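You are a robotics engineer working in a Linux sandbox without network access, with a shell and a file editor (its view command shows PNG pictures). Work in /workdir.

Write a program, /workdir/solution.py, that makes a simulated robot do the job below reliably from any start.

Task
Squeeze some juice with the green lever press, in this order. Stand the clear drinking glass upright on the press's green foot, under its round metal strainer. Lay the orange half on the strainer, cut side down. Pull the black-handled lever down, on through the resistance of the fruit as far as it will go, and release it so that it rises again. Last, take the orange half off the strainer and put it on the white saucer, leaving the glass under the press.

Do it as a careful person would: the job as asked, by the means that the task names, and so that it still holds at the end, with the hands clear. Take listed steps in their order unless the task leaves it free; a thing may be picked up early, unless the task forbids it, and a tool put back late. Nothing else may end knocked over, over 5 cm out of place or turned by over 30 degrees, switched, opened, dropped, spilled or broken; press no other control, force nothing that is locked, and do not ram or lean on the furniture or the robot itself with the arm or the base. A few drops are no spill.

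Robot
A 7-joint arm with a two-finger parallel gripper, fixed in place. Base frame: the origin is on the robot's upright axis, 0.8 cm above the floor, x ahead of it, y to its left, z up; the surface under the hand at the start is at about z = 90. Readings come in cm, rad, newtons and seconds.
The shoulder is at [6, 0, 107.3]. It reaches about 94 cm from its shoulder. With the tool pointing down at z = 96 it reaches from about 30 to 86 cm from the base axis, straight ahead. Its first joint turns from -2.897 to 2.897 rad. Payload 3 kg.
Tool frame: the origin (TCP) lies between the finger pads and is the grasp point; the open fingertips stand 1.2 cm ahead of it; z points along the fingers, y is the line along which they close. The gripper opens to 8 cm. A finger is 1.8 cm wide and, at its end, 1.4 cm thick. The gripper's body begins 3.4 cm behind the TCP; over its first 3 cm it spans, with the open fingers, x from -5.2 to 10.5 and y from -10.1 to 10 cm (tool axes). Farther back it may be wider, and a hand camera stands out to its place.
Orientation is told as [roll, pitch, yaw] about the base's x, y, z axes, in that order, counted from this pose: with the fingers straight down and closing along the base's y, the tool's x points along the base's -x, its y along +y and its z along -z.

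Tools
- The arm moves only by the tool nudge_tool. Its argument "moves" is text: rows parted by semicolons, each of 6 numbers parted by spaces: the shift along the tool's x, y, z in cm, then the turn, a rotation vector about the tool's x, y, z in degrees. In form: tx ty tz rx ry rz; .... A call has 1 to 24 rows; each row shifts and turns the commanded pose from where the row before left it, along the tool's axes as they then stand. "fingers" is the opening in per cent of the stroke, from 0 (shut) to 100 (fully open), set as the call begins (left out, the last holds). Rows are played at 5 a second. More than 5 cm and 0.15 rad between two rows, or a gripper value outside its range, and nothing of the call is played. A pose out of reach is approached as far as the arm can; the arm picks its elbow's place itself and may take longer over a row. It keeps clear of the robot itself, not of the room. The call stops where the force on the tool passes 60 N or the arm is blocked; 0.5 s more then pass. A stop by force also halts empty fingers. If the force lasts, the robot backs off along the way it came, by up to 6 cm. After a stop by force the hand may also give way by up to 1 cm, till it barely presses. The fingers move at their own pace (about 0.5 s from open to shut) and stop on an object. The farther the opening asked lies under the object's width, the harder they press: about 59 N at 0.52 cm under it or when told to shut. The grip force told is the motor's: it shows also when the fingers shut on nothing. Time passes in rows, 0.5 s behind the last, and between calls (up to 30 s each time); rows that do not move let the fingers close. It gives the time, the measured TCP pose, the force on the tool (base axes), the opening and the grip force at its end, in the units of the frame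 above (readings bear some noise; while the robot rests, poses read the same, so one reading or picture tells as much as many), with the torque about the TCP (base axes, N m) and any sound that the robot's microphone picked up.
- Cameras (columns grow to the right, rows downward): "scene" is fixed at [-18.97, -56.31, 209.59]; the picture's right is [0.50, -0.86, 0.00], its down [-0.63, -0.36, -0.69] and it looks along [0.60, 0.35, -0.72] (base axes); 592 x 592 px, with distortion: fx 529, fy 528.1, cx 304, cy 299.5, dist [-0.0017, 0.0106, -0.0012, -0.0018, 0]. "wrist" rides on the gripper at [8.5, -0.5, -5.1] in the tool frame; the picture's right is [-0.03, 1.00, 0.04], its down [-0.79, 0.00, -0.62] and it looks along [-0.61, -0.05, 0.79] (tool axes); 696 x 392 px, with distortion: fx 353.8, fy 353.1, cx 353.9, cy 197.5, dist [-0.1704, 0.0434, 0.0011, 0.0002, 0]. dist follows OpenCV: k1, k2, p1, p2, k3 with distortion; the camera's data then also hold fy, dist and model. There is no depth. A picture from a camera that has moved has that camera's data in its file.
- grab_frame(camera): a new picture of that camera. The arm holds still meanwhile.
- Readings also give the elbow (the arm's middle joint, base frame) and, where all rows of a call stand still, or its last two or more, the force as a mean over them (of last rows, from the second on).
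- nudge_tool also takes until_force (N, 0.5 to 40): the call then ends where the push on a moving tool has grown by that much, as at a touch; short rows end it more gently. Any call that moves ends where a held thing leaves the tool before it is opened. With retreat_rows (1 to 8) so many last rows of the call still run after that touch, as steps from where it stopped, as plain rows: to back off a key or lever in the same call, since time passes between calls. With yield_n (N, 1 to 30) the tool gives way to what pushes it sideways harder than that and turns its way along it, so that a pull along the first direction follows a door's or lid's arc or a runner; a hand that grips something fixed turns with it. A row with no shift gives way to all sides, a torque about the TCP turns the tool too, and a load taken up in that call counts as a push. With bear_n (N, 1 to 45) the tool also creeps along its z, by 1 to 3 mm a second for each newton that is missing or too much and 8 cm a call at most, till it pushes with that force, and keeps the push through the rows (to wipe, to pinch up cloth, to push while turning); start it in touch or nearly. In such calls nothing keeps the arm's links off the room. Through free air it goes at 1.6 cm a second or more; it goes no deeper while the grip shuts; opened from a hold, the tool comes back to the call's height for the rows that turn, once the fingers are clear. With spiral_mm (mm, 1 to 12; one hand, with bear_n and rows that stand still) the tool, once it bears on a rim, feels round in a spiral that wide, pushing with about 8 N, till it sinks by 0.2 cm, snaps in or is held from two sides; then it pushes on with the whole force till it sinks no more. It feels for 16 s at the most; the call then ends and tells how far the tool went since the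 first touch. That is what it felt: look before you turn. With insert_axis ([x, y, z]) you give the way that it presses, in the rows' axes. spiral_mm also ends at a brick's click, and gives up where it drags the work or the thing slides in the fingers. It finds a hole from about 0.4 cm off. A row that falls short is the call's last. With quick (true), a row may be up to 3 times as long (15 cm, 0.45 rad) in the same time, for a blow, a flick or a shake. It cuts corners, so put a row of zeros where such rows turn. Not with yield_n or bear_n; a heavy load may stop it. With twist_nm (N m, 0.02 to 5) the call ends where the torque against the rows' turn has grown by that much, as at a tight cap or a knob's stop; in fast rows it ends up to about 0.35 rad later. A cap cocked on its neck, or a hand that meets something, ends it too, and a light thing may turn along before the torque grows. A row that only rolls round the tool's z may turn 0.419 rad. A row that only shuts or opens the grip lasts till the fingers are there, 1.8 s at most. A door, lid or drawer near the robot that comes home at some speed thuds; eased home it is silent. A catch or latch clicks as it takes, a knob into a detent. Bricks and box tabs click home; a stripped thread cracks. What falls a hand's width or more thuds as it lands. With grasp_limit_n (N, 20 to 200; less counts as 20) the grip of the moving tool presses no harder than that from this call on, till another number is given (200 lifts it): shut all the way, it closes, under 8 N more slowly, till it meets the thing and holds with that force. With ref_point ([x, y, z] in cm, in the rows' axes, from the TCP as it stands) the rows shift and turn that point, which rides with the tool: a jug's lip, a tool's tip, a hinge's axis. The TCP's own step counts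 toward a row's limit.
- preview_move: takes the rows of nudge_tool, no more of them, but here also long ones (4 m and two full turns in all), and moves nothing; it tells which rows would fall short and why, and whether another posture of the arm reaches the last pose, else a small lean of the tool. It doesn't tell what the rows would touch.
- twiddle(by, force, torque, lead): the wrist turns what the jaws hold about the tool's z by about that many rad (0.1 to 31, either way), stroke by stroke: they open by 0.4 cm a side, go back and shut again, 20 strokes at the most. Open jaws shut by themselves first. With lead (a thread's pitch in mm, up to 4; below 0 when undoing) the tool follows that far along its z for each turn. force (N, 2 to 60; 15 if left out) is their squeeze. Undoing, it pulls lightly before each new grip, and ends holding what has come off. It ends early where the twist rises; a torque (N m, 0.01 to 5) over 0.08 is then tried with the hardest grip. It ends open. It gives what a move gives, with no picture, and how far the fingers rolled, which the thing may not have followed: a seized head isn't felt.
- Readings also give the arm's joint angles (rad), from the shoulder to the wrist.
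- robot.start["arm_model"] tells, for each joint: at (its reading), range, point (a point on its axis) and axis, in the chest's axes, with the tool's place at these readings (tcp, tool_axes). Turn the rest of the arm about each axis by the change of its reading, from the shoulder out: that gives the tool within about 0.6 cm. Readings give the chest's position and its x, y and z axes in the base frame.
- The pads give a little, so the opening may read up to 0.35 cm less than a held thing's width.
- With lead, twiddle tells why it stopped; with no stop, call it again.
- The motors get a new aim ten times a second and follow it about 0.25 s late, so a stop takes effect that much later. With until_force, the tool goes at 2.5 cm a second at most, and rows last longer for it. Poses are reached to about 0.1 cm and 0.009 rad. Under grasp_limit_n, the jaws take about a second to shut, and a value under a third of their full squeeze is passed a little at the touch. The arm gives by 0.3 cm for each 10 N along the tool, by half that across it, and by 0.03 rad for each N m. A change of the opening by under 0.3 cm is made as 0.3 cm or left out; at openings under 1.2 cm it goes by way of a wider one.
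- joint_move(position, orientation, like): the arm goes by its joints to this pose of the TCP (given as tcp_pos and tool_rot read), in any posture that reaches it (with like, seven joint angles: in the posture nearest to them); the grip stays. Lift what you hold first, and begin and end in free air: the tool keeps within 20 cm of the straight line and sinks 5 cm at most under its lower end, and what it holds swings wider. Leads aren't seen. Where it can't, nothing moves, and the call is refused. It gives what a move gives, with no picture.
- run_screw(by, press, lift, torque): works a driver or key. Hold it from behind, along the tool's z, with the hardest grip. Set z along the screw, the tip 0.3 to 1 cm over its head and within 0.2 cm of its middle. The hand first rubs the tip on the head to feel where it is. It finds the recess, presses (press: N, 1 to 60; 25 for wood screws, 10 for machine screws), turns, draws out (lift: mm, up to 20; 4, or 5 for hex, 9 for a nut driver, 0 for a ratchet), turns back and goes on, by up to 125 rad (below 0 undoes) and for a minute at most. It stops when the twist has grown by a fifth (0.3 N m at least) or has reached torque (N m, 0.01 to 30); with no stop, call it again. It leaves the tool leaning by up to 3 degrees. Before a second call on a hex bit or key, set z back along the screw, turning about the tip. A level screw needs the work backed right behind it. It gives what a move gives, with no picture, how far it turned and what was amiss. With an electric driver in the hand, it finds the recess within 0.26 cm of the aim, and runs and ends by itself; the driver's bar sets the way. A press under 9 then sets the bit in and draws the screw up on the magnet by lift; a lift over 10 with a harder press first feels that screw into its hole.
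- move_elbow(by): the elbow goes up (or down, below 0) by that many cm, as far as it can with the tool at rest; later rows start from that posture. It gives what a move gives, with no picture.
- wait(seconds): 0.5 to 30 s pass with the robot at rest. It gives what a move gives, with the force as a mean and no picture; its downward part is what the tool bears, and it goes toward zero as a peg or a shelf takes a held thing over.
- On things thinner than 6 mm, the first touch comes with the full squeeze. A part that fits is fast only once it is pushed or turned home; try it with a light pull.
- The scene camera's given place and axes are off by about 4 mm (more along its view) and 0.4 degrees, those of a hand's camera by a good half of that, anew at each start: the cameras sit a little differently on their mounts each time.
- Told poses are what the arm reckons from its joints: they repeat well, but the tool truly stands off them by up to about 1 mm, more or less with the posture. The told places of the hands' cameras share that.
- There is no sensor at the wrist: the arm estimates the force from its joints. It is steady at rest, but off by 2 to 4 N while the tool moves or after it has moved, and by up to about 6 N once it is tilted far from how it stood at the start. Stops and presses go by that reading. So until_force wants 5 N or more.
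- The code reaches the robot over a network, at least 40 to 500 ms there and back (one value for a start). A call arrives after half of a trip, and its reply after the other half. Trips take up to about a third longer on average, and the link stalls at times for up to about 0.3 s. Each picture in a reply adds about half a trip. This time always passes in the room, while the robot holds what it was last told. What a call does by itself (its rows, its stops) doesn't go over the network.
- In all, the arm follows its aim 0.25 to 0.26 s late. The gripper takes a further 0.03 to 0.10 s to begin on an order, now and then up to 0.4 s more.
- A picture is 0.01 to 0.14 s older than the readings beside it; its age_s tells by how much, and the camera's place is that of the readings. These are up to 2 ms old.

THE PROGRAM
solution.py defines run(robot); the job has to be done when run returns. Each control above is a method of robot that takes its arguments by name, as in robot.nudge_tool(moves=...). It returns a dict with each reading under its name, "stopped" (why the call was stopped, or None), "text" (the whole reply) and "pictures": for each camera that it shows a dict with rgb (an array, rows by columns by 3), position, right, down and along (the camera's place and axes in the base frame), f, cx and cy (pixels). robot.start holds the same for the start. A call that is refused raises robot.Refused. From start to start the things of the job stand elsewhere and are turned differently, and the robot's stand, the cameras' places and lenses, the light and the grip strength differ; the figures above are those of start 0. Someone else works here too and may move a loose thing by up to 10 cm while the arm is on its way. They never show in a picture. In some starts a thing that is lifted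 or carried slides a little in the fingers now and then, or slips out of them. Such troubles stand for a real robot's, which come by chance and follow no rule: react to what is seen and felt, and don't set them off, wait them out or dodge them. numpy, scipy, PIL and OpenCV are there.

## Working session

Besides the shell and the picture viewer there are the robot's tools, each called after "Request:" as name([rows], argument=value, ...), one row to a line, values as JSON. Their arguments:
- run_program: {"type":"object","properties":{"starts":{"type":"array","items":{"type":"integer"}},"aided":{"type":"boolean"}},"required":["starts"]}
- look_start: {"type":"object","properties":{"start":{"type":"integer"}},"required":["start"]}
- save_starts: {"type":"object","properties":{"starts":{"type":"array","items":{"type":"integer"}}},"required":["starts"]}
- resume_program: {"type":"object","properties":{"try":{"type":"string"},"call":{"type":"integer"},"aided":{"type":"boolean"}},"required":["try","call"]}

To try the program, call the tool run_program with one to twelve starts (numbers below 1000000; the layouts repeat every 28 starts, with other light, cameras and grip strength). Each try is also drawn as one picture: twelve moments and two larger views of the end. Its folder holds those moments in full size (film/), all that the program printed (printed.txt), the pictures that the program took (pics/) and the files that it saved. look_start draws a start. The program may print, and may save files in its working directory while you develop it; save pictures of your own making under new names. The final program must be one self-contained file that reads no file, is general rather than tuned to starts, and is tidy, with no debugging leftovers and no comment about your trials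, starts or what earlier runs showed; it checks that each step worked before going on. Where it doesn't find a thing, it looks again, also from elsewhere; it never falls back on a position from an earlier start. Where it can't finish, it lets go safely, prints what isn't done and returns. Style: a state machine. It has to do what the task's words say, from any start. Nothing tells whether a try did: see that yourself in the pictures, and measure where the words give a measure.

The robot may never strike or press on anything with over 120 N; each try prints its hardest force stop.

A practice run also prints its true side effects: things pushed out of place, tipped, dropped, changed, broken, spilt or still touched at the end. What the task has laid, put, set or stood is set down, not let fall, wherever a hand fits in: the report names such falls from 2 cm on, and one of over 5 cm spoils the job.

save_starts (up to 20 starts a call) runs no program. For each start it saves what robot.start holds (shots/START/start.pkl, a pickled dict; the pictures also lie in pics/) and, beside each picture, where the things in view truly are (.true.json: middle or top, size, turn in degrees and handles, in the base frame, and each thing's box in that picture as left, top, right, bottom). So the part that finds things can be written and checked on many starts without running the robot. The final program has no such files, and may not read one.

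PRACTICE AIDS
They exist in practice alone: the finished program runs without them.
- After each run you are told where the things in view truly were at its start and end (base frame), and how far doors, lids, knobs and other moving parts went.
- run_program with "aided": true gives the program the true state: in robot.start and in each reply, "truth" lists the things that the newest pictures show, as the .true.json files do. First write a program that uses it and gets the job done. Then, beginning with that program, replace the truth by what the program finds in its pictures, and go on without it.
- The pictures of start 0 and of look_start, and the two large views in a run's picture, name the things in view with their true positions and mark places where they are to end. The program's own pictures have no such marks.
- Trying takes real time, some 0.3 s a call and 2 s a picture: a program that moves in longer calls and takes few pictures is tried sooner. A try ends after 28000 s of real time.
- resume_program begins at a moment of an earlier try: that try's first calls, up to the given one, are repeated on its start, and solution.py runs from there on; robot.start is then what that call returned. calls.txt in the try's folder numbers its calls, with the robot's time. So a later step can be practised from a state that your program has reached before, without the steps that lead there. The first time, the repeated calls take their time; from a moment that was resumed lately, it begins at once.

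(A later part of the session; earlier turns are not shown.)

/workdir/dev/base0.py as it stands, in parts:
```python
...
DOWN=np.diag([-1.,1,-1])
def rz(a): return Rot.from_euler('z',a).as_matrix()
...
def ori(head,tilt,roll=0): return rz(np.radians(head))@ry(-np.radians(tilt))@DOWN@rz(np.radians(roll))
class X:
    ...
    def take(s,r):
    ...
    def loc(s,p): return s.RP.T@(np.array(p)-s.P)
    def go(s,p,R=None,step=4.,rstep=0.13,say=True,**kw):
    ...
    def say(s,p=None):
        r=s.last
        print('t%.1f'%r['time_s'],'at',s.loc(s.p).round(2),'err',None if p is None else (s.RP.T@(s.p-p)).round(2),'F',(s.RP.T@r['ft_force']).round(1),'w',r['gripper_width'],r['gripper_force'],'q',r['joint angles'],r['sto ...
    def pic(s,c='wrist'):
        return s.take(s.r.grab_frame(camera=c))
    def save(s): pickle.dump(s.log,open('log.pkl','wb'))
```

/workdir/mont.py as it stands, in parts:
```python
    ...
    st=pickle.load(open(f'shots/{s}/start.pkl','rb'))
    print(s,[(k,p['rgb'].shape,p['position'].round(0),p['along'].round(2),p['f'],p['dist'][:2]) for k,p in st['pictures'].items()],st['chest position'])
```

Request:
run_program(starts=[10], aided=true)

```text
start 10: the program ran to its end; ended at 27 s after 23 calls; force stops 0; side effects: orange press lever was not taken as far as it goes; picture: runs/004_start10/film.png
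truly, at the start (base frame, cm): juice glass middle [45.1, -12.2, 95.7], turned 49.0 degrees; foot of the orange press top [63.1, 7.7, 92.4], turned -180.0 degrees; orange half middle [41.7, 26.7, 92.4]; press strainer top [63.1, 7.7, 112.5], turned -180.0 degrees; orange press lever middle [66.8, 7.7, 132.6], turned to -0.0 degrees (shut 0.0, open 68.0); saucer middle [62.5, 24.2, 92.0], turned 62.0 degrees; carbonator clamp lever middle [67.2, -30.3, 126.1], turned to 0.0 degrees (shut 0.0, open 60.0)
truly, at the end (base frame, cm): juice glass middle [37.5, -15.5, 95.7], turned 47.0 degrees; foot of the orange press top [63.1, 7.7, 92.4], turned -180.0 degrees; orange half middle [41.7, 26.7, 92.4]; press strainer top [63.1, 7.7, 112.5], turned -180.0 degrees; orange press lever middle [66.8, 7.7, 132.6], turned to -0.0 degrees (shut 0.0, open 68.0); saucer middle [62.5, 24.2, 92.0], turned 62.0 degrees; gas key middle [70.0, -23.8, 102.0], slid to -0.0 (shut 0.0, open 0.4); top label drawer middle [53.8, 2.6, 73.9], slid to 0.0 (shut 0.0, open 40.0); table water bottle middle [42.7, -50.9, 101.0], turned -116.0 degrees; carbonator clamp lever middle [67.2, -30.3, 126.1], turned to 0.0 degrees (shut 0.0, open 60.0)
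truly, parts that move: orange press lever turns from 0 (shut) to 68 (open) degrees: -0 at the start, -0 to -0 on the way, -0 at the end; carbonator clamp lever turns from 0 (shut) to 60 (open) degrees: 0 at the start, 0 to 0 on the way, 0 at the end; nut mill run key slides from 0 (shut) to 4 (open) mm: -0 at the start, -0 to -0 on the way, -0 at the end; gas key slides from 0 (shut) to 4 (open) mm: -0 at the start, -0 to -0 on the way, -0 at the end; top label drawer slides from 0 (shut) to 400 (open) mm: 0 at the start, 0 to 0 on the way, 0 at the end; nut butter mill power switch turns from -25 (shut) to 25 (open) degrees: -25 at the start, -25 to -25 on the way, -25 at the end; gas cylinder valve turns from 0 (shut) to 90 (open) degrees: 0 at the start, 0 to 0 on the way, 0 at the end
d': None, 'text': 'would fall short: row 2 (row 2: the arm is stretched; short by 66.3 cm and 0.0 rad; no clear posture reaches the last pose from here)', 'would fall short': 'row 2 (row 2: the arm is stretched; short by 66.3 cm and 0.0 rad; no clear posture reaches the last pose from here)', 'truth': [{'name': 'juice glass', 'centre': [45.1, -12.2, 95.7], 'size': [6.8, 6.5, 9.5], 'yaw': 49.0, 'tilt': 0, 'foot_top_z': [91.0, 100.4]}, {'name': 'foot of the orange press', 'top': [63.1, 7.7, 92.4], 'size': [10.0, 10.0], 'yaw': -180.0}, {'name': 'orange half', 'centre': [41.7, 26.7, 92.4], 'corners': [[40.7, 23.2, 91.1], [45.2, 25.7, 91.1], [42.7, 30.2, 91.1], [38.2, 27.7, 91.1]], 'top_z': 94.6}, {'name': 'press strainer', 'top': [63.1, 7.7, 112.5], 'size': [9.0, 9.0], 'yaw': -180.0}, {'name': 'orange press lever', 'centre': [66.8, 7.7, 132.6], 'handles': [[61.7, 7.7, 148.2]], 'moves': 'turns', 'axis': [0.0, -1.0, 0.0], 'pivot': [73.6, 7.7, 118.5], 'now': -0.0, 'shut_open': [0.0, 68.0]}, {'name':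 'saucer', 'centre': [62.5, 24.2, 92.0], 'size': [15.0, 14.3, 1.9], 'yaw': 62.0, 'tilt': 1, 'foot_top_z': [90.9, 93.1]}], 'pictures': {}}
t3.8 at [-1.205e+01 -2.000e-02  3.004e+01] err [-0.05 -0.02  0.04] F [0.9 0.6 2. ] w 8.01 0.2 q [0.051, -0.644, 0.126, 2.536, -0.037, 0.646, 0.201] None []
t6.0 at [-1.198e+01  2.000e-02  2.394e+01] err [ 0.02  0.02 -0.06] F [1.6 1.5 1.1] w 8.01 0.1 q [-0.017, -0.63, 0.195, 2.768, -0.094, 0.223, 0.274] None []
t9.2 at [-2.005e+01 -1.000e-02  5.598e+01] err [-0.05 -0.01 -0.02] F [2.7 1.8 0.6] w 8.01 0.1 q [0.066, -0.632, 0.103, 1.787, -0.019, 1.468, 0.161] None []
t12.1 at [-2.204e+01 -2.000e-02  2.999e+01] err [-0.04 -0.02 -0.01] F [0.2 2.2 2.4] w 8.01 0.1 q [0.098, -0.75, 0.099, 2.431, 0.038, 1.286, 0.168] None []
t15.0 at [-25.43  19.02  13.36] err [-0.03  0.02 -0.04] F [ 1.1 -0.2  0.8] w 8.01 0.0 q [0.23, -0.412, 0.452, 2.531, 0.211, 0.998, 0.536] None []
t17.4 at [-26.43  19.01   7.44] err [-0.03  0.01  0.04] F [-0.5  0.   0. ] w 8.01 0.0 q [0.068, -0.555, 0.82, 2.889, -0.009, 0.304, 0.888] None []
t20.4 at [-23.44  18.97  23.47] err [-0.04 -0.03  0.07] F [1.  0.8 0.3] w 8.01 0.0 q [0.232, -0.44, 0.377, 2.299, 0.169, 1.26, 0.524] None []
t23.4 at [-23.01 -20.01  22.71] err [-0.01 -0.11  0.01] F [-1.1  0.5  0.1] w 8.01 0.0 q [-0.056, -0.641, -0.241, 2.485, -0.145, 1.286, -0.208] None []
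t25.8 at [-23.02 -19.9   12.74] err [-0.02  0.    0.04] F [1.3 1.3 1.2] w 8.01 0.0 q [-0.091, -0.815, -0.4, 3.025, -0.176, 0.412, -0.298] None []
```

```bash
cd /workdir && ls runs/004_start10 runs/004_start10/pics runs/004_start10/film; cat runs/004_start10/calls.txt | cut -c1-150 | head -8; cat > dev/grid.py <<'E'
import sys,cv2,numpy as np
out,cols,scale=sys.argv[1],int(sys.argv[2]),float(sys.argv[3])
ims=[]
for f in sys.argv[4:]:
    im=cv2.imread(f); im=cv2.resize(im,None,fx=scale,fy=scale,interpolation=cv2.INTER_AREA if scale<1 else cv2.INTER_CUBIC)
    cv2.putText(im,f.split('/')[-1][:-4],(4,14),0,0.45,(0,255,255),1); ims.append(im)
h=max(i.shape[0] for i in ims);w=max(i.shape[1] for i in ims)
rows=-(-len(ims)//cols); G=np.zeros((rows*h,cols*w,3),np.uint8)
for k,i in enumerate(ims): G[k//cols*h:k//cols*h+i.shape[0],k%cols*w:k%cols*w+i.shape[1]]=i
cv2.imwrite(out,G)
E
python3 dev/grid.py v/a.png 2 1 runs/004_start10/pics/*wrist.png; python3 dev/grid.py v/b.png 3 1 runs/004_start10/pics/*scene.png
```

```text
runs/004_start10:
calls.txt
film
film.png
log.pkl
pics
printed.txt
solution.py

runs/004_start10/film:
00_0s.png
01_5s.png
02_5s.png
03_12s.png
04_17s.png
05_17s.png
06_18s.png
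07_18s.png
08_23s.png
09_27s.png
10_27s.png
11_27s.png

runs/004_start10/pics:
000_scene.json
000_scene.png
000_wrist.json
000_wrist.png
002_wrist.json
002_wrist.png
005_wrist.json
005_wrist.png
006_scene.json
006_scene.png
008_wrist.json
008_wrist.png
010_wrist.json
010_wrist.png
013_wrist.json
013_wrist.png
015_wrist.json
015_wrist.png
018_wrist.json
018_wrist.png
019_scene.json
019_scene.png
023_wrist.json
023_wrist.png
025_wrist.json
025_wrist.png
026_scene.json
026_scene.png
1 1.1 s nudge_tool
2 1.5 s grab_frame
3 2.1 s preview_move
4 3.8 s nudge_tool
5 4.1 s grab_frame
6 4.6 s grab_frame
7 6.0 s nudge_tool
8 6.4 s grab_frame
```

View /workdir/v/a.png

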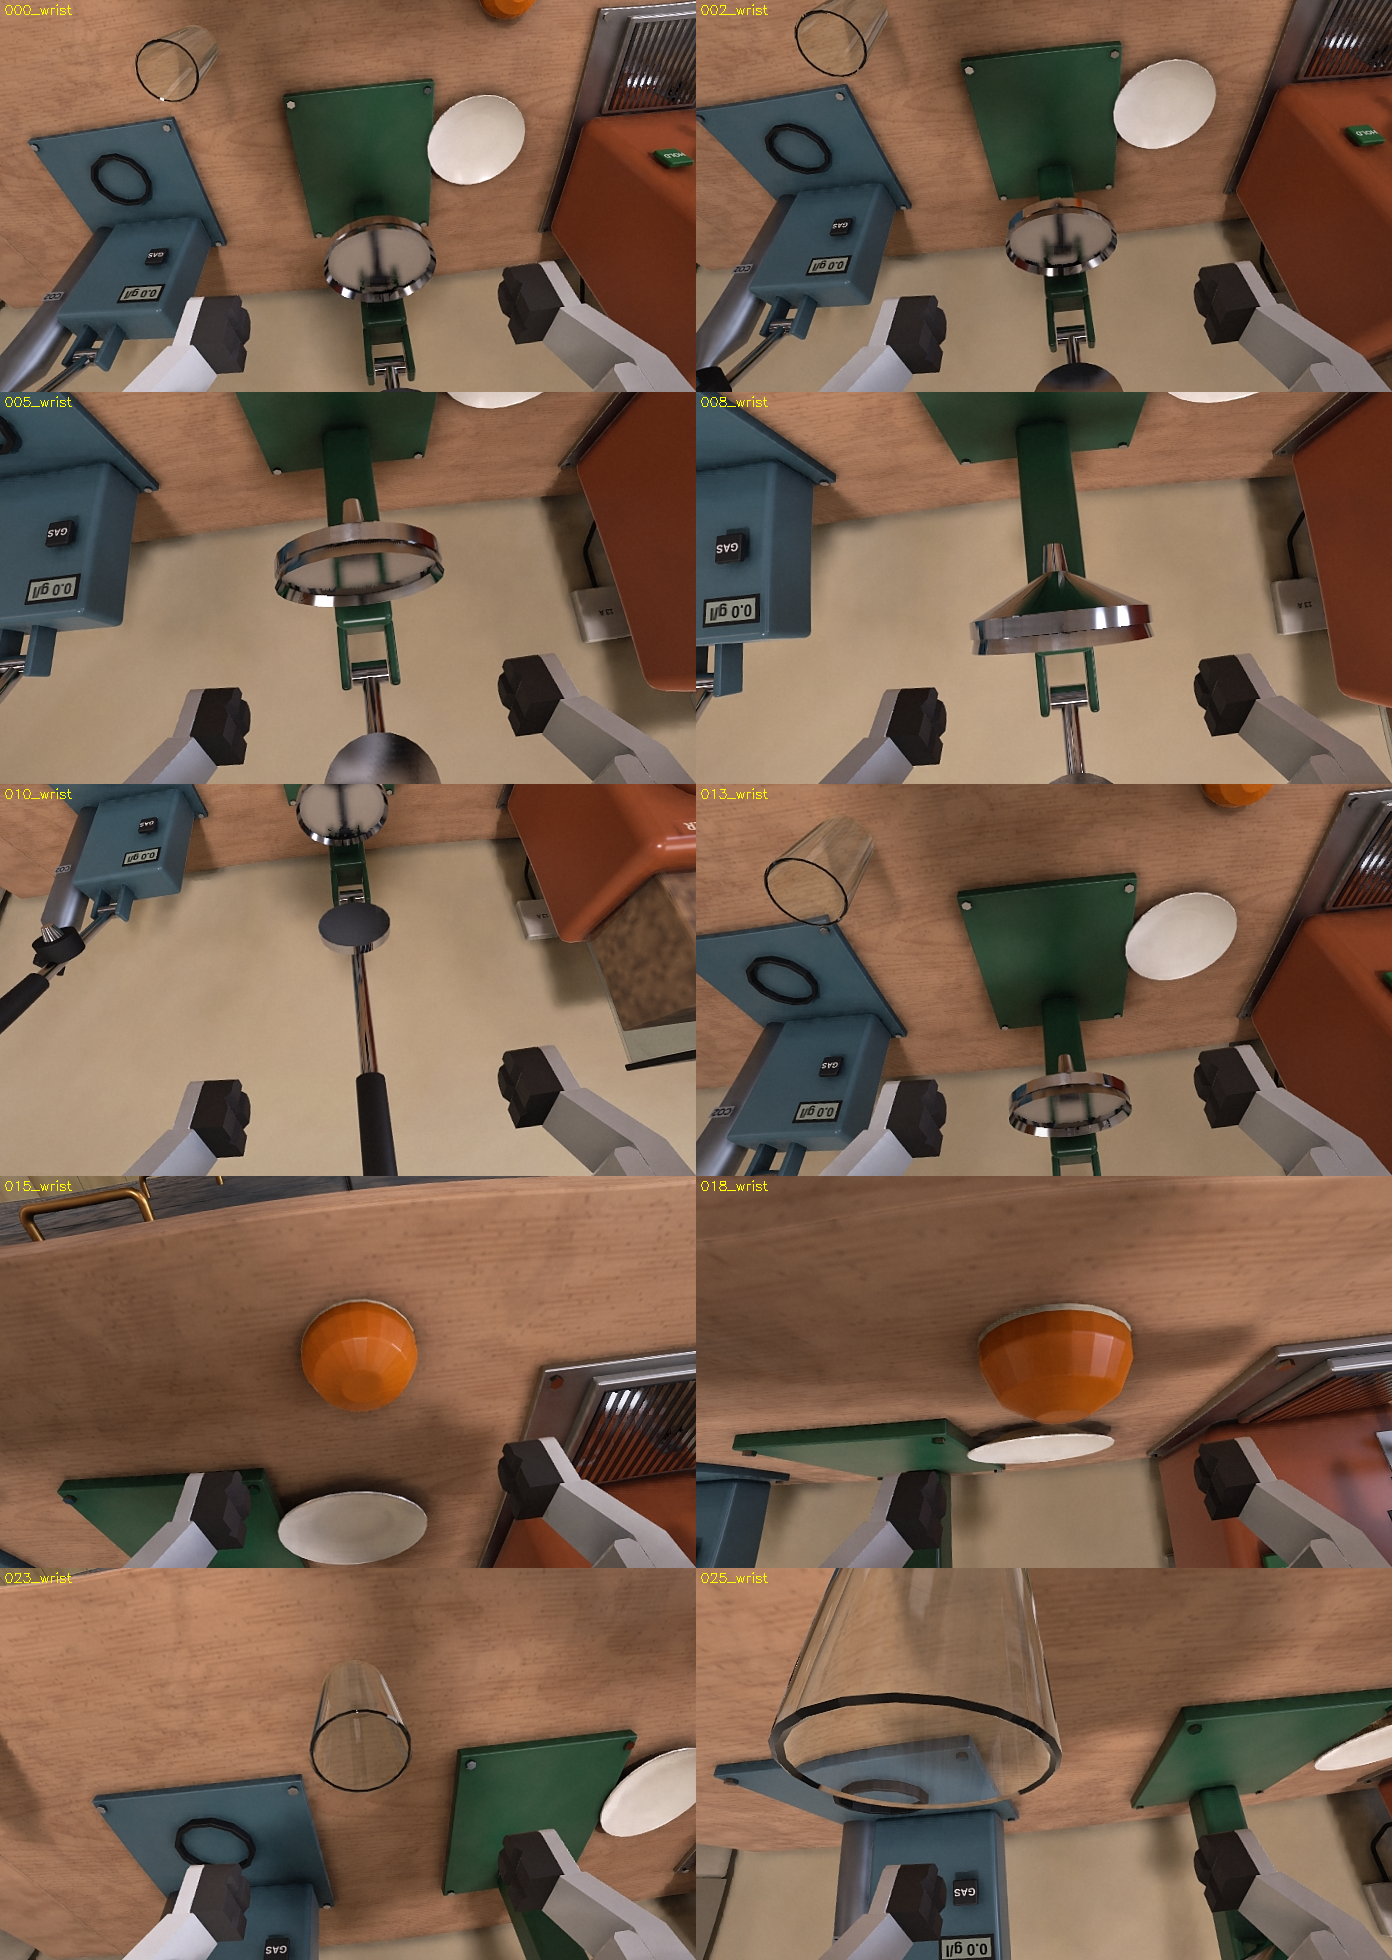

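```bash
cd /workdir && cat > dev/meas.py <<'E'
import numpy as np, cv2, json
def load(f):
    c=json.load(open(f+'.json')); c={k:(np.array(v) if isinstance(v,list) else v) for k,v in c.items()}; c['rgb']=cv2.imread(f+'.png')[:,:,::-1]; return c
def proj(c,P):
    d=np.asarray(P,float)-c['position']; z=d@c['along']; x=d@c['right']/z; y=d@c['down']/z
    k1,k2,p1,p2,k3=c['dist']; r=x*x+y*y; g=1+k1*r+k2*r*r+k3*r**3
    return np.stack([c['f']*(x*g+2*p1*x*y+p2*(r+2*x*x))+c['cx'],c['fy']*(y*g+p1*(r+2*y*y)+2*p2*x*y)+c['cy']],-1)
def rect(c,O,U,V,ur,vr,s,grid=1,lab=None):
    u=np.arange(ur[0],ur[1],1/s); v=np.arange(vr[1],vr[0],-1/s)
    P=np.array(O)+u[None,:,None]*np.array(U)+v[:,None,None]*np.array(V)
    m=proj(c,P).astype(np.float32)
    im=cv2.remap(np.ascontiguousarray(c['rgb'][:,:,::-1]),m[...,0],m[...,1],cv2.INTER_CUBIC)
    ov=im.copy()
    for a in np.arange(np.ceil(ur[0]/grid)*grid,ur[1],grid):
        x=int(round((a-ur[0])*s)); cv2.line(ov,(x,0),(x,len(v)),(255,255,0),1); cv2.putText(im,'%g'%a,(x+1,10),0,0.35,(0,255,255));cv2.putText(ov,'%g'%a,(x+1,10),0,0.35,(0,255,255))
    for a in np.arange(np.ceil(vr[0]/grid)*grid,vr[1],grid):
        y=int(round((vr[1]-a)*s)); cv2.line(ov,(0,y),(len(u),y),(255,255,0),1); cv2.putText(im,'%g'%a,(1,y-1),0,0.35,(0,255,255));cv2.putText(ov,'%g'%a,(1,y-1),0,0.35,(0,255,255))
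    return cv2.addWeighted(im,0.7,ov,0.3,0)
def tile(ims,cols):
    h=max(i.shape[0] for i in ims);w=max(i.shape[1] for i in ims)
    rows=-(-len(ims)//cols); G=np.zeros((rows*h,cols*w,3),np.uint8)
    for k,i in enumerate(ims): G[k//cols*h:k//cols*h+i.shape[0],k%cols*w:k%cols*w+i.shape[1]]=i
    return G
E
cat > /tmp/m.py <<'E'
import sys; sys.path.insert(0,'dev')
from meas import *
D='runs/004_start10/pics/'; P=np.array([63.1,7.7,91.0])
a=rect(load(D+'008_wrist'),P,[0,-1,0],[0,0,1],(-7,7),(14,25),45)
b=rect(load(D+'018_wrist'),[41.7,26.7,91],[0,-1,0],[0,0,1],(-5,5),(-2,6),62)
c=rect(load(D+'013_wrist'),P+[0,0,1.4],[0,-1,0],[1,0,0],(-26,14),(-14,18),15.5,2)
d=rect(load(D+'023_wrist'),[45.1,-12.2,100.45],[0,-1,0],[1,0,0],(-6,6),(-5,5),50)
an=np.radians(68)
e=rect(load(D+'010_wrist'),P+[10.5,0,27.5],[-np.cos(an),0,np.sin(an)],[0,1,0],(-4,38),(-10,10),15,2)
f=rect(load(D+'002_wrist'),P+[0,0,21.5],[0,-1,0],[1,0,0],(-9,9),(-8,8),31,1)
cv2.imwrite('v/a.png',tile([a,b,c,d,e,f],3))
E
python3 /tmp/m.py
```

```text
(no output)
```

View /workdir/v/a.png

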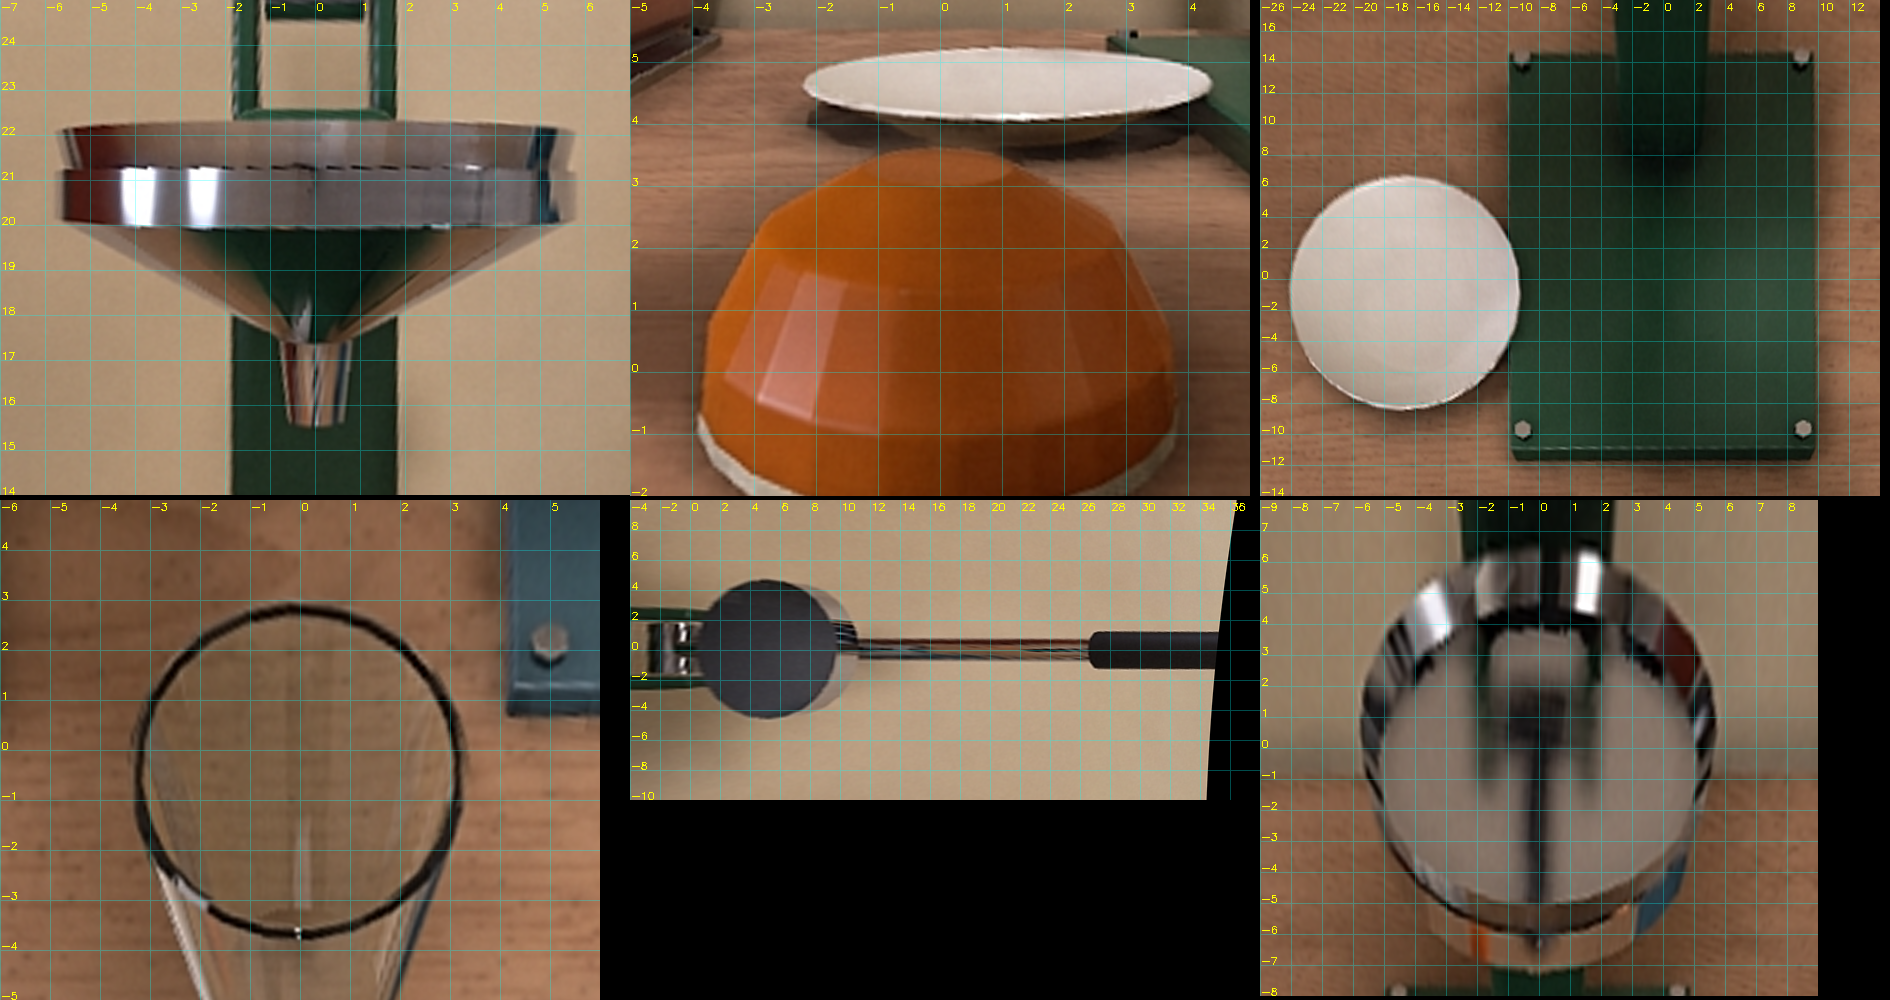

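```bash
cd /workdir && cat dev/base0.py > solution.py; cat >> solution.py <<'E'
def run(robot):
    np.set_printoptions(suppress=True)
    x=X(robot)
    def hold(n=3,**kw):
        x.take(robot.nudge_tool(moves='; '.join(['0 0 0 0 0 0']*n),**kw)); print('   hold',x.loc(x.p).round(2),x.last['gripper_width'],x.last['gripper_force'],(x.RP.T@x.last['ft_force']).round(1),x.last['stopped'])
    T=35
    low=1.2*np.cos(np.radians(T))+0.9*np.sin(np.radians(T))
    x.go([-14,0,30],ori(0,T),say=False)
    for f in (50,80,88,94,100):
        x.go([0,0,25],fingers=f,say=False); hold()
        x.go([0,0,22],step=0.2,until_force=6)
    x.go([0,0,25],say=False); x.pic('scene'); x.pic()
    x.go([-14,0,28],say=False)
    o=x.loc(x.T['orange half']['centre']); o[2]=0
    x.go(o+[0,0,28],say=False); x.go(o+[0,0,8],say=False);x.pic()
    o=x.loc(x.T['orange half']['centre']); o[2]=0; print(o)
    x.go(o+[0,0,4],say=False); hold()
    x.go(o+[0,0,0],step=0.2,until_force=6); x.pic('scene'); x.pic()
    for h in (0.3,0.7,1.1,1.5,2.0):
        print('tip height',h)
        x.go(o+[0,0,low+h],say=False); hold(4,fingers=0,grasp_limit_n=30)
        x.go(o+[0,0,low+h+2],step=0.5,say=False); hold(); x.pic(); print(x.loc(x.T['orange half']['centre'])-o)
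        x.go(o+[0,0,low+h],step=0.5,say=False); hold(fingers=100)
    x.go(o+[0,0,8],say=False)
    x.save()
E
```

```text
(no output)
```

Request:
run_program(starts=[9], aided=true)

```text
start 9: the program ran to its end; ended at 96 s after 64 calls; force stops 0; side effects: orange press lever was not taken as far as it goes; picture: runs/005_start9/film.png
truly, at the start (base frame, cm): juice glass middle [50.7, -29.9, 94.4], turned -136.0 degrees; foot of the orange press top [66.1, 9.9, 90.7], turned -180.0 degrees; orange half middle [44.1, 29.5, 90.7]; press strainer top [66.1, 9.9, 110.8], turned -180.0 degrees; orange press lever middle [69.7, 9.9, 130.9], turned to -0.0 degrees (shut 0.0, open 68.0); saucer middle [62.5, 34.1, 90.3], turned -56.0 degrees; carbonator clamp lever middle [70.0, -28.1, 124.4], turned to 0.0 degrees (shut 0.0, open 60.0)
truly, at the end (base frame, cm): juice glass middle [50.7, -29.9, 94.4], turned -136.0 degrees; foot of the orange press top [66.1, 9.9, 90.7], turned -180.0 degrees; orange half middle [44.0, 29.4, 90.7]; press strainer top [66.1, 9.9, 110.8], turned -180.0 degrees; orange press lever middle [69.7, 9.9, 130.9], turned to -0.0 degrees (shut 0.0, open 68.0); saucer middle [62.5, 34.1, 90.3], turned -56.0 degrees; top label drawer middle [56.7, 4.9, 72.2], slid to 0.0 (shut 0.0, open 40.0)
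truly, parts that move: orange press lever turns from 0 (shut) to 68 (open) degrees: -0 at the start, -0 to -0 on the way, -0 at the end; carbonator clamp lever turns from 0 (shut) to 60 (open) degrees: 0 at the start, 0 to 0 on the way, 0 at the end; nut mill run key slides from 0 (shut) to 4 (open) mm: -0 at the start, -0 to -0 on the way, -0 at the end; gas key slides from 0 (shut) to 4 (open) mm: -0 at the start, -0 to -0 on the way, -0 at the end; top label drawer slides from 0 (shut) to 400 (open) mm: 0 at the start, 0 to 0 on the way, 0 at the end
  hold [-0.03 -0.06 24.97] 6.99 0.0 [-0.5 -0.7  0.4] None
t19.9 at [ 0.01 -0.03 23.01] err [ 0.01 -0.03  1.01] F [-1.5 -1.1  2.2] w 6.99 0.1 q [0.049, -0.08, 0.112, 2.25, -0.234, 0.379, 0.356] stopped in row 13: the force on the tool changed by as much as was asked; the commanded pose now lies on the row's line, as far along as the tool got []
   hold [-0.02 -0.01 25.03] 7.5 0.0 [-1.5 -0.4 -1.1] None
t25.9 at [-0.03  0.01 23.  ] err [-0.03  0.01  1.  ] F [-0.9  0.2  1.2] w 7.5 0.1 q [0.049, -0.082, 0.113, 2.251, -0.234, 0.379, 0.356] stopped in row 13: the force on the tool changed by as much as was asked; the commanded pose now lies on the row's line, as far along as the tool got []
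   hold [ 0.02  0.   24.97] 8.0 0.1 [ 0.3 -0.9 -0.2] None
t32.0 at [ 0.01  0.01 23.03] err [0.01 0.01 1.03] F [-0.7 -1.3  1.7] w 8.0 0.1 q [0.049, -0.08, 0.113, 2.25, -0.234, 0.38, 0.356] stopped in row 13: the force on the tool changed by as much as was asked; the commanded pose now lies on the row's line, as far along as the tool got []
[-22.   19.6   0. ]
   hold [-21.82  19.59   3.83] 8.0 0.1 [-2.7  0.7  0.5] None
t44.8 at [-21.86  19.63   1.54] err [0.14 0.03 1.54] F [-2.8 -0.8  3. ] w 8.0 0.0 q [-0.969, -0.435, 1.642, 2.672, -0.679, -0.028, 1.468] stopped in row 14: the force on the tool changed by as much as was asked; the commanded pose now lies on the row's line, as far along as the tool got []
tip height 0.3
   hold [-21.97  19.56   1.79] 6.07 25.9 [-1.9 -0.5  0.7] None
   hold [-21.97  19.54   3.75] 6.05 25.4 [-2.2 -0.2 -0.7] None
[ 0.  -0.1  3.6]
   hold [-22.01  19.54   1.79] 7.96 0.1 [-1.4  1.6  1.1] None
tip height 0.7
   hold [-22.02  19.53   2.18] 5.92 26.0 [-1.3  1.1 -0.1] None
   hold [-22.04  19.54   4.17] 5.9 25.4 [-1.5  0.  -1.6] None
[ 0.  -0.1  3.6]
   hold [-22.01  19.58   2.21] 8.0 0.0 [-1.4 -0.3  1.8] None
tip height 1.1
   hold [-22.02  19.58   2.61] 5.73 25.1 [-0.5  0.   0.1] None
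   hold [-21.99  19.55   4.56] 5.63 26.9 [-0.4 -0.8 -2.2] None
[ 0.  -0.1  3.5]
   hold [-22.    19.56   2.57] 8.0 0.0 [-0.8  0.1  1.1] None
tip height 1.5
   hold [-22.02  19.55   2.99] 5.33 26.5 [-1.5 -1.1  3.3] None
   hold [-21.98  19.56   4.94] 5.23 27.2 [-1.3  0.5 -1.8] None
[ 0.  -0.1  3.4]
   hold [-22.01  19.56   2.96] 8.0 0.0 [-0.8  0.2  1.7] None
tip height 2.0
   hold [-21.98  19.6    3.5 ] 4.83 26.6 [-1.2 -0.1  4.2] None
   hold [-21.98  19.6    5.51] 4.7 26.0 [-2.3 -0.9 -2.5] None
[ 0.  -0.1  3.4]
   hold [-22.02  19.58   3.44] 8.0 0.1 [-2.3 -0.7  0.7] None
```

```bash
cd /workdir && ls runs/005_start9/pics/*.png | tr '\n' ' '; python3 - <<'E'
import cv2,glob,sys
sys.path.insert(0,'dev')
from meas import *
fs=sorted(glob.glob('runs/005_start9/pics/*.png'))[2:]
ims=[]
for f in fs[:6]:
    im=cv2.imread(f)
    if 'scene' in f:
        c=load(f[:-4]); u,v=proj(c,[60,9.9,118] if len(ims)==0 else [38,29.5,98]).astype(int)
        v=min(v,592-66); im=cv2.resize(im[v-65:v+65,u-116:u+116],None,fx=3,fy=3,interpolation=cv2.INTER_CUBIC)
    ims.append(im)
cv2.imwrite('v/a.png',tile(ims,2))
E
```

```text
runs/005_start9/pics/000_scene.png runs/005_start9/pics/000_wrist.png runs/005_start9/pics/023_scene.png runs/005_start9/pics/024_wrist.png runs/005_start9/pics/029_wrist.png runs/005_start9/pics/034_scene.png runs/005_start9/pics/035_wrist.png runs/005_start9/pics/041_wrist.png runs/005_start9/pics/050_wrist.png runs/005_start9/pics/058_wrist.png runs/005_start9/pics/067_wrist.png runs/005_start9/pics/076_wrist.png 
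```

View /workdir/v/a.png

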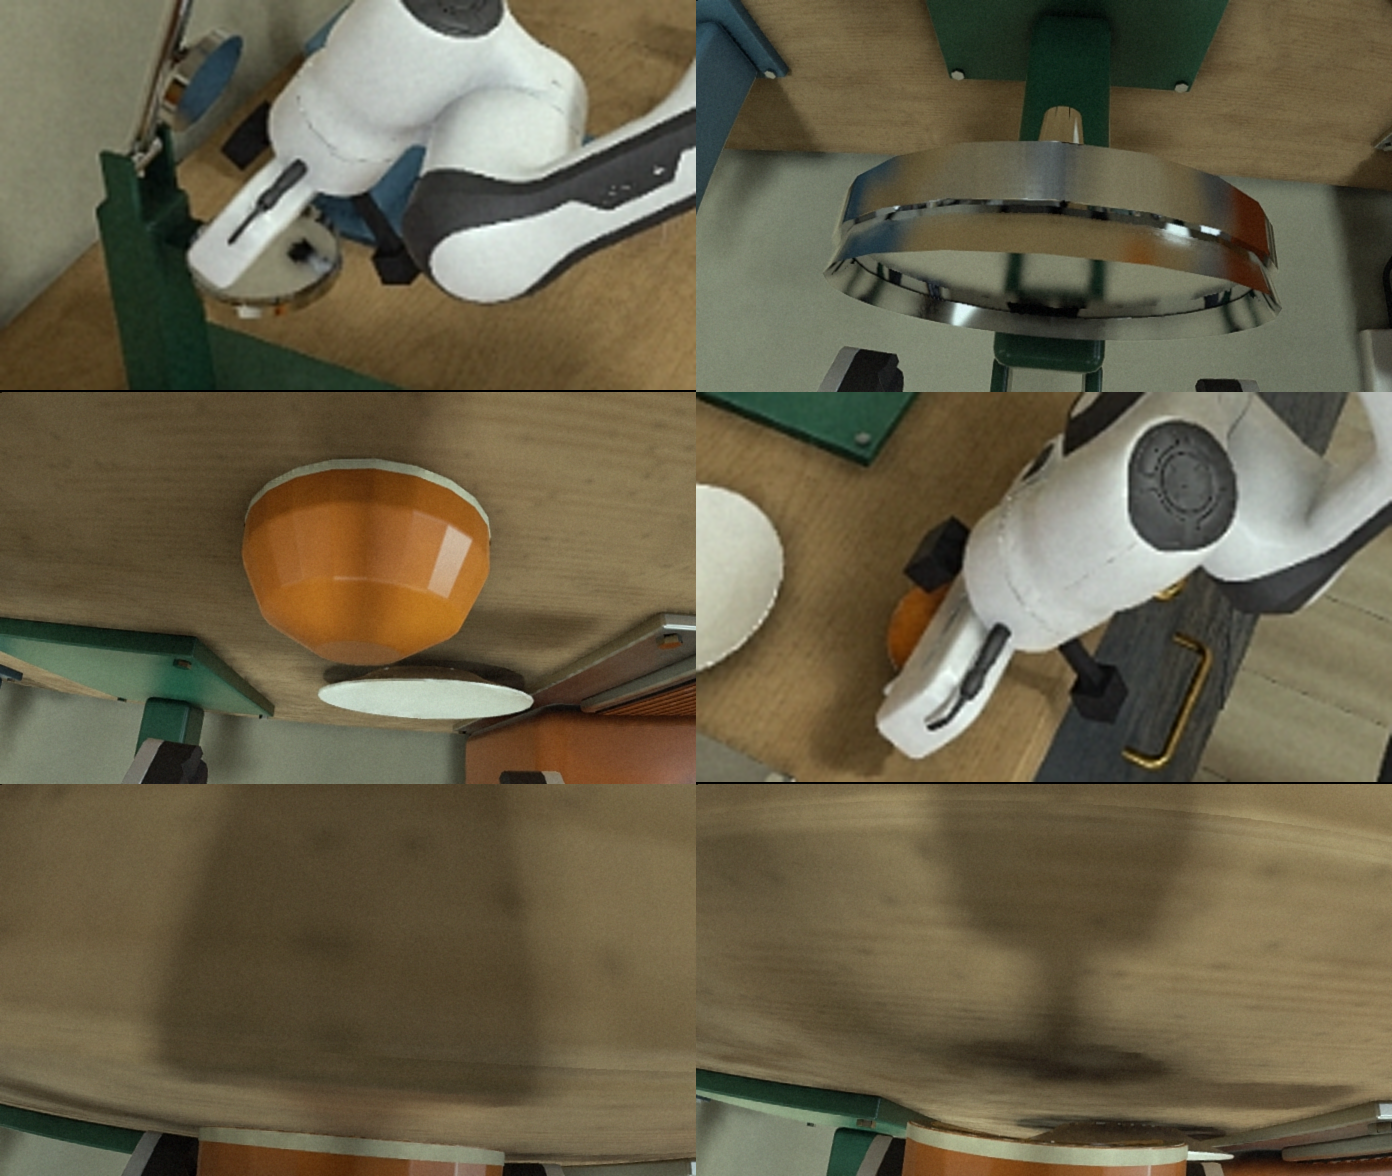

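```bash
cd /workdir && python3 - <<'E'
import pickle,numpy as np,json
from scipy.spatial.transform import Rotation as Rot
np.set_printoptions(suppress=True,precision=2,linewidth=200)
A=[]
for s in range(40):
    st=pickle.load(open(f'shots/{s}/start.pkl','rb')); c=st['pictures']['wrist']
    R=Rot.from_euler('xyz',st['tool_rot']).as_matrix()@np.diag([-1,1,-1])
    a=R.T@c['along']
    A.append(np.r_[s,R.T@(c['position']-st['tcp_pos']),np.degrees(np.arctan2(-a[0],a[2])),c['f']])
A=np.array(A); print(A[[0,5,9,10,11,12,15,24]]); print(A.min(0),A.max(0),A.mean(0))
print(json.load(open('runs/005_start9/pics/035_wrist.json'))['position'])
E
head -8 runs/005_start9/printed.txt | cut -c1-100
cat dev/base0.py > solution.py; cat >> solution.py <<'E'
def run(robot):
    np.set_printoptions(suppress=True)
    x=X(robot)
    c=robot.start['pictures']['scene']
    p=c['position']+c['along']*60; d=p-[6,0,107.3]
    p=np.array([25,45,160.]); v=p-c['position']; v/=np.linalg.norm(v)
    def jm(p,R):
        try:
            x.take(robot.joint_move(position=[float(a) for a in p],orientation=[float(a) for a in Rot.from_matrix(R@DOWN).as_euler('xyz')])); x.cp,x.cR=p,R; x.say(); x.pic('scene')
        except robot.Refused as e: print(e)
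    x.go([-30,-5,45])
    z=np.cross([0,0,1],v); z/=np.linalg.norm(z)
    for a in (0,90,180,-90):
        R=np.column_stack([np.cross(-v,z),-v,z])@rz(np.radians(a))
        jm(p+6*z,R)
    x.save()
E
```

```text
[[  0.     8.54  -0.49  -5.05  38.02 353.8 ]
 [  5.     9.34   0.32  -5.04  30.14 372.  ]
 [  9.     9.37   0.21  -5.32  31.77 411.2 ]
 [ 10.     9.19  -0.04  -5.13  36.7  351.5 ]
 [ 11.     9.39  -0.33  -5.15  32.45 310.1 ]
 [ 12.     8.74   0.13  -5.05  38.36 350.2 ]
 [ 15.     9.03  -0.01  -4.8   35.62 375.  ]
 [ 24.     8.5    0.24  -5.24  32.48 354.  ]]
[  0.     8.35  -0.6   -5.37  29.23 310.1 ] [ 39.     9.39   0.56  -4.72  38.55 434.9 ] [ 19.5    8.87   0.04  -5.06  33.92 373.19]
[33.49, 29.75, 89.84]
   hold [ 0.01  0.03 24.98] 3.99 0.0 [-3.2 -1.4  0.6] None
t7.8 at [-0.01  0.05 23.02] err [-0.01  0.05  1.02] F [-1.7  0.1  3. ] w 3.99 0.0 q [0.049, -0.08, 0
   hold [ 0.06 -0.01 25.  ] 6.4 0.1 [-1.5 -1.1  0. ] None
t13.8 at [ 0.04 -0.01 23.02] err [ 0.04 -0.01  1.02] F [-0.4 -0.4  2.9] w 6.4 0.1 q [0.049, -0.079, 
   hold [-0.03 -0.06 24.97] 6.99 0.0 [-0.5 -0.7  0.4] None
t19.9 at [ 0.01 -0.03 23.01] err [ 0.01 -0.03  1.01] F [-1.5 -1.1  2.2] w 6.99 0.1 q [0.049, -0.08, 
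   hold [-0.02 -0.01 25.03] 7.5 0.0 [-1.5 -0.4 -1.1] None
t25.9 at [-0.03  0.01 23.  ] err [-0.03  0.01  1.  ] F [-0.9  0.2  1.2] w 7.5 0.1 q [0.049, -0.082, 
```

Request:
run_program(starts=[9], aided=true)

```text
start 9: the program ran to its end; ended at 19 s after 9 calls; force stops 0; side effects: orange press lever was not taken as far as it goes; picture: runs/006_start9/film.png
truly, at the start (base frame, cm): juice glass middle [50.7, -29.9, 94.4], turned -136.0 degrees; foot of the orange press top [66.1, 9.9, 90.7], turned -180.0 degrees; orange half middle [44.1, 29.5, 90.7]; press strainer top [66.1, 9.9, 110.8], turned -180.0 degrees; orange press lever middle [69.7, 9.9, 130.9], turned to -0.0 degrees (shut 0.0, open 68.0); saucer middle [62.5, 34.1, 90.3], turned -56.0 degrees; carbonator clamp lever middle [70.0, -28.1, 124.4], turned to 0.0 degrees (shut 0.0, open 60.0)
truly, at the end (base frame, cm): foot of the orange press top [66.1, 9.9, 90.7], turned -180.0 degrees; orange half middle [44.1, 29.5, 90.7]; press strainer top [66.1, 9.9, 110.8], turned -180.0 degrees; orange press lever middle [69.7, 9.9, 130.9], turned to -0.0 degrees (shut 0.0, open 68.0); saucer middle [62.5, 34.1, 90.3], turned -56.0 degrees
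truly, parts that move: orange press lever turns from 0 (shut) to 68 (open) degrees: -0 at the start, -0 to -0 on the way, -0 at the end; carbonator clamp lever turns from 0 (shut) to 60 (open) degrees: 0 at the start, 0 to 0 on the way, 0 at the end
t1.8 at [-30.09  -5.01  44.92] err [-0.09 -0.01 -0.08] F [-1.1  0.9  0. ] w 8.0 0.2 q [0.143, -0.679, 0.01, 1.991, 0.007, 1.829, 0.154] None []
t4.9 at [-35.44  37.16  70.68] err None F [-2.  -2.6  1.3] w 8.0 0.0 q [0.442, -0.426, 0.578, 1.665, -1.026, 0.733, 1.751] None []
t12.3 at [-35.44  37.14  70.72] err None F [-0.5 -2.8  2.4] w 8.0 0.0 q [1.346, -0.321, -0.017, 1.642, -1.412, 0.995, -2.859] None []
t15.6 at [-35.46  37.21  70.67] err None F [-1.7 -2.2  3.3] w 8.0 0.0 q [1.239, -0.321, 0.059, 1.642, -1.375, 0.969, -1.295] None []
t19.0 at [-35.47  37.15  70.73] err None F [-1.6 -2.8  1.7] w 8.0 0.1 q [1.257, -0.321, 0.047, 1.642, -1.382, 0.974, 0.278] None []
```

```bash
cd /workdir && python3 - <<'E'
import sys,pickle; sys.path.insert(0,'dev')
from meas import *
from scipy.spatial.transform import Rotation as Rot
L=pickle.load(open('runs/006_start9/log.pkl','rb'))
ims=[]
for r in L[1:]:
    if 'tcp_pos' in r: p=np.array(r['tcp_pos']); R=Rot.from_euler('xyz',r['tool_rot']).as_matrix()@np.diag([-1,1,-1])
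    elif 'scene' in r['pictures']:
        c=r['pictures']['scene']; k=len(ims)%2
        ims.append(rect(c,p,R[:,k],-R[:,2],(-14,14),(-3,32),19,2))
cv2.imwrite('v/a.png',tile(ims[:3],3))
E
```

```text
(no output)
```

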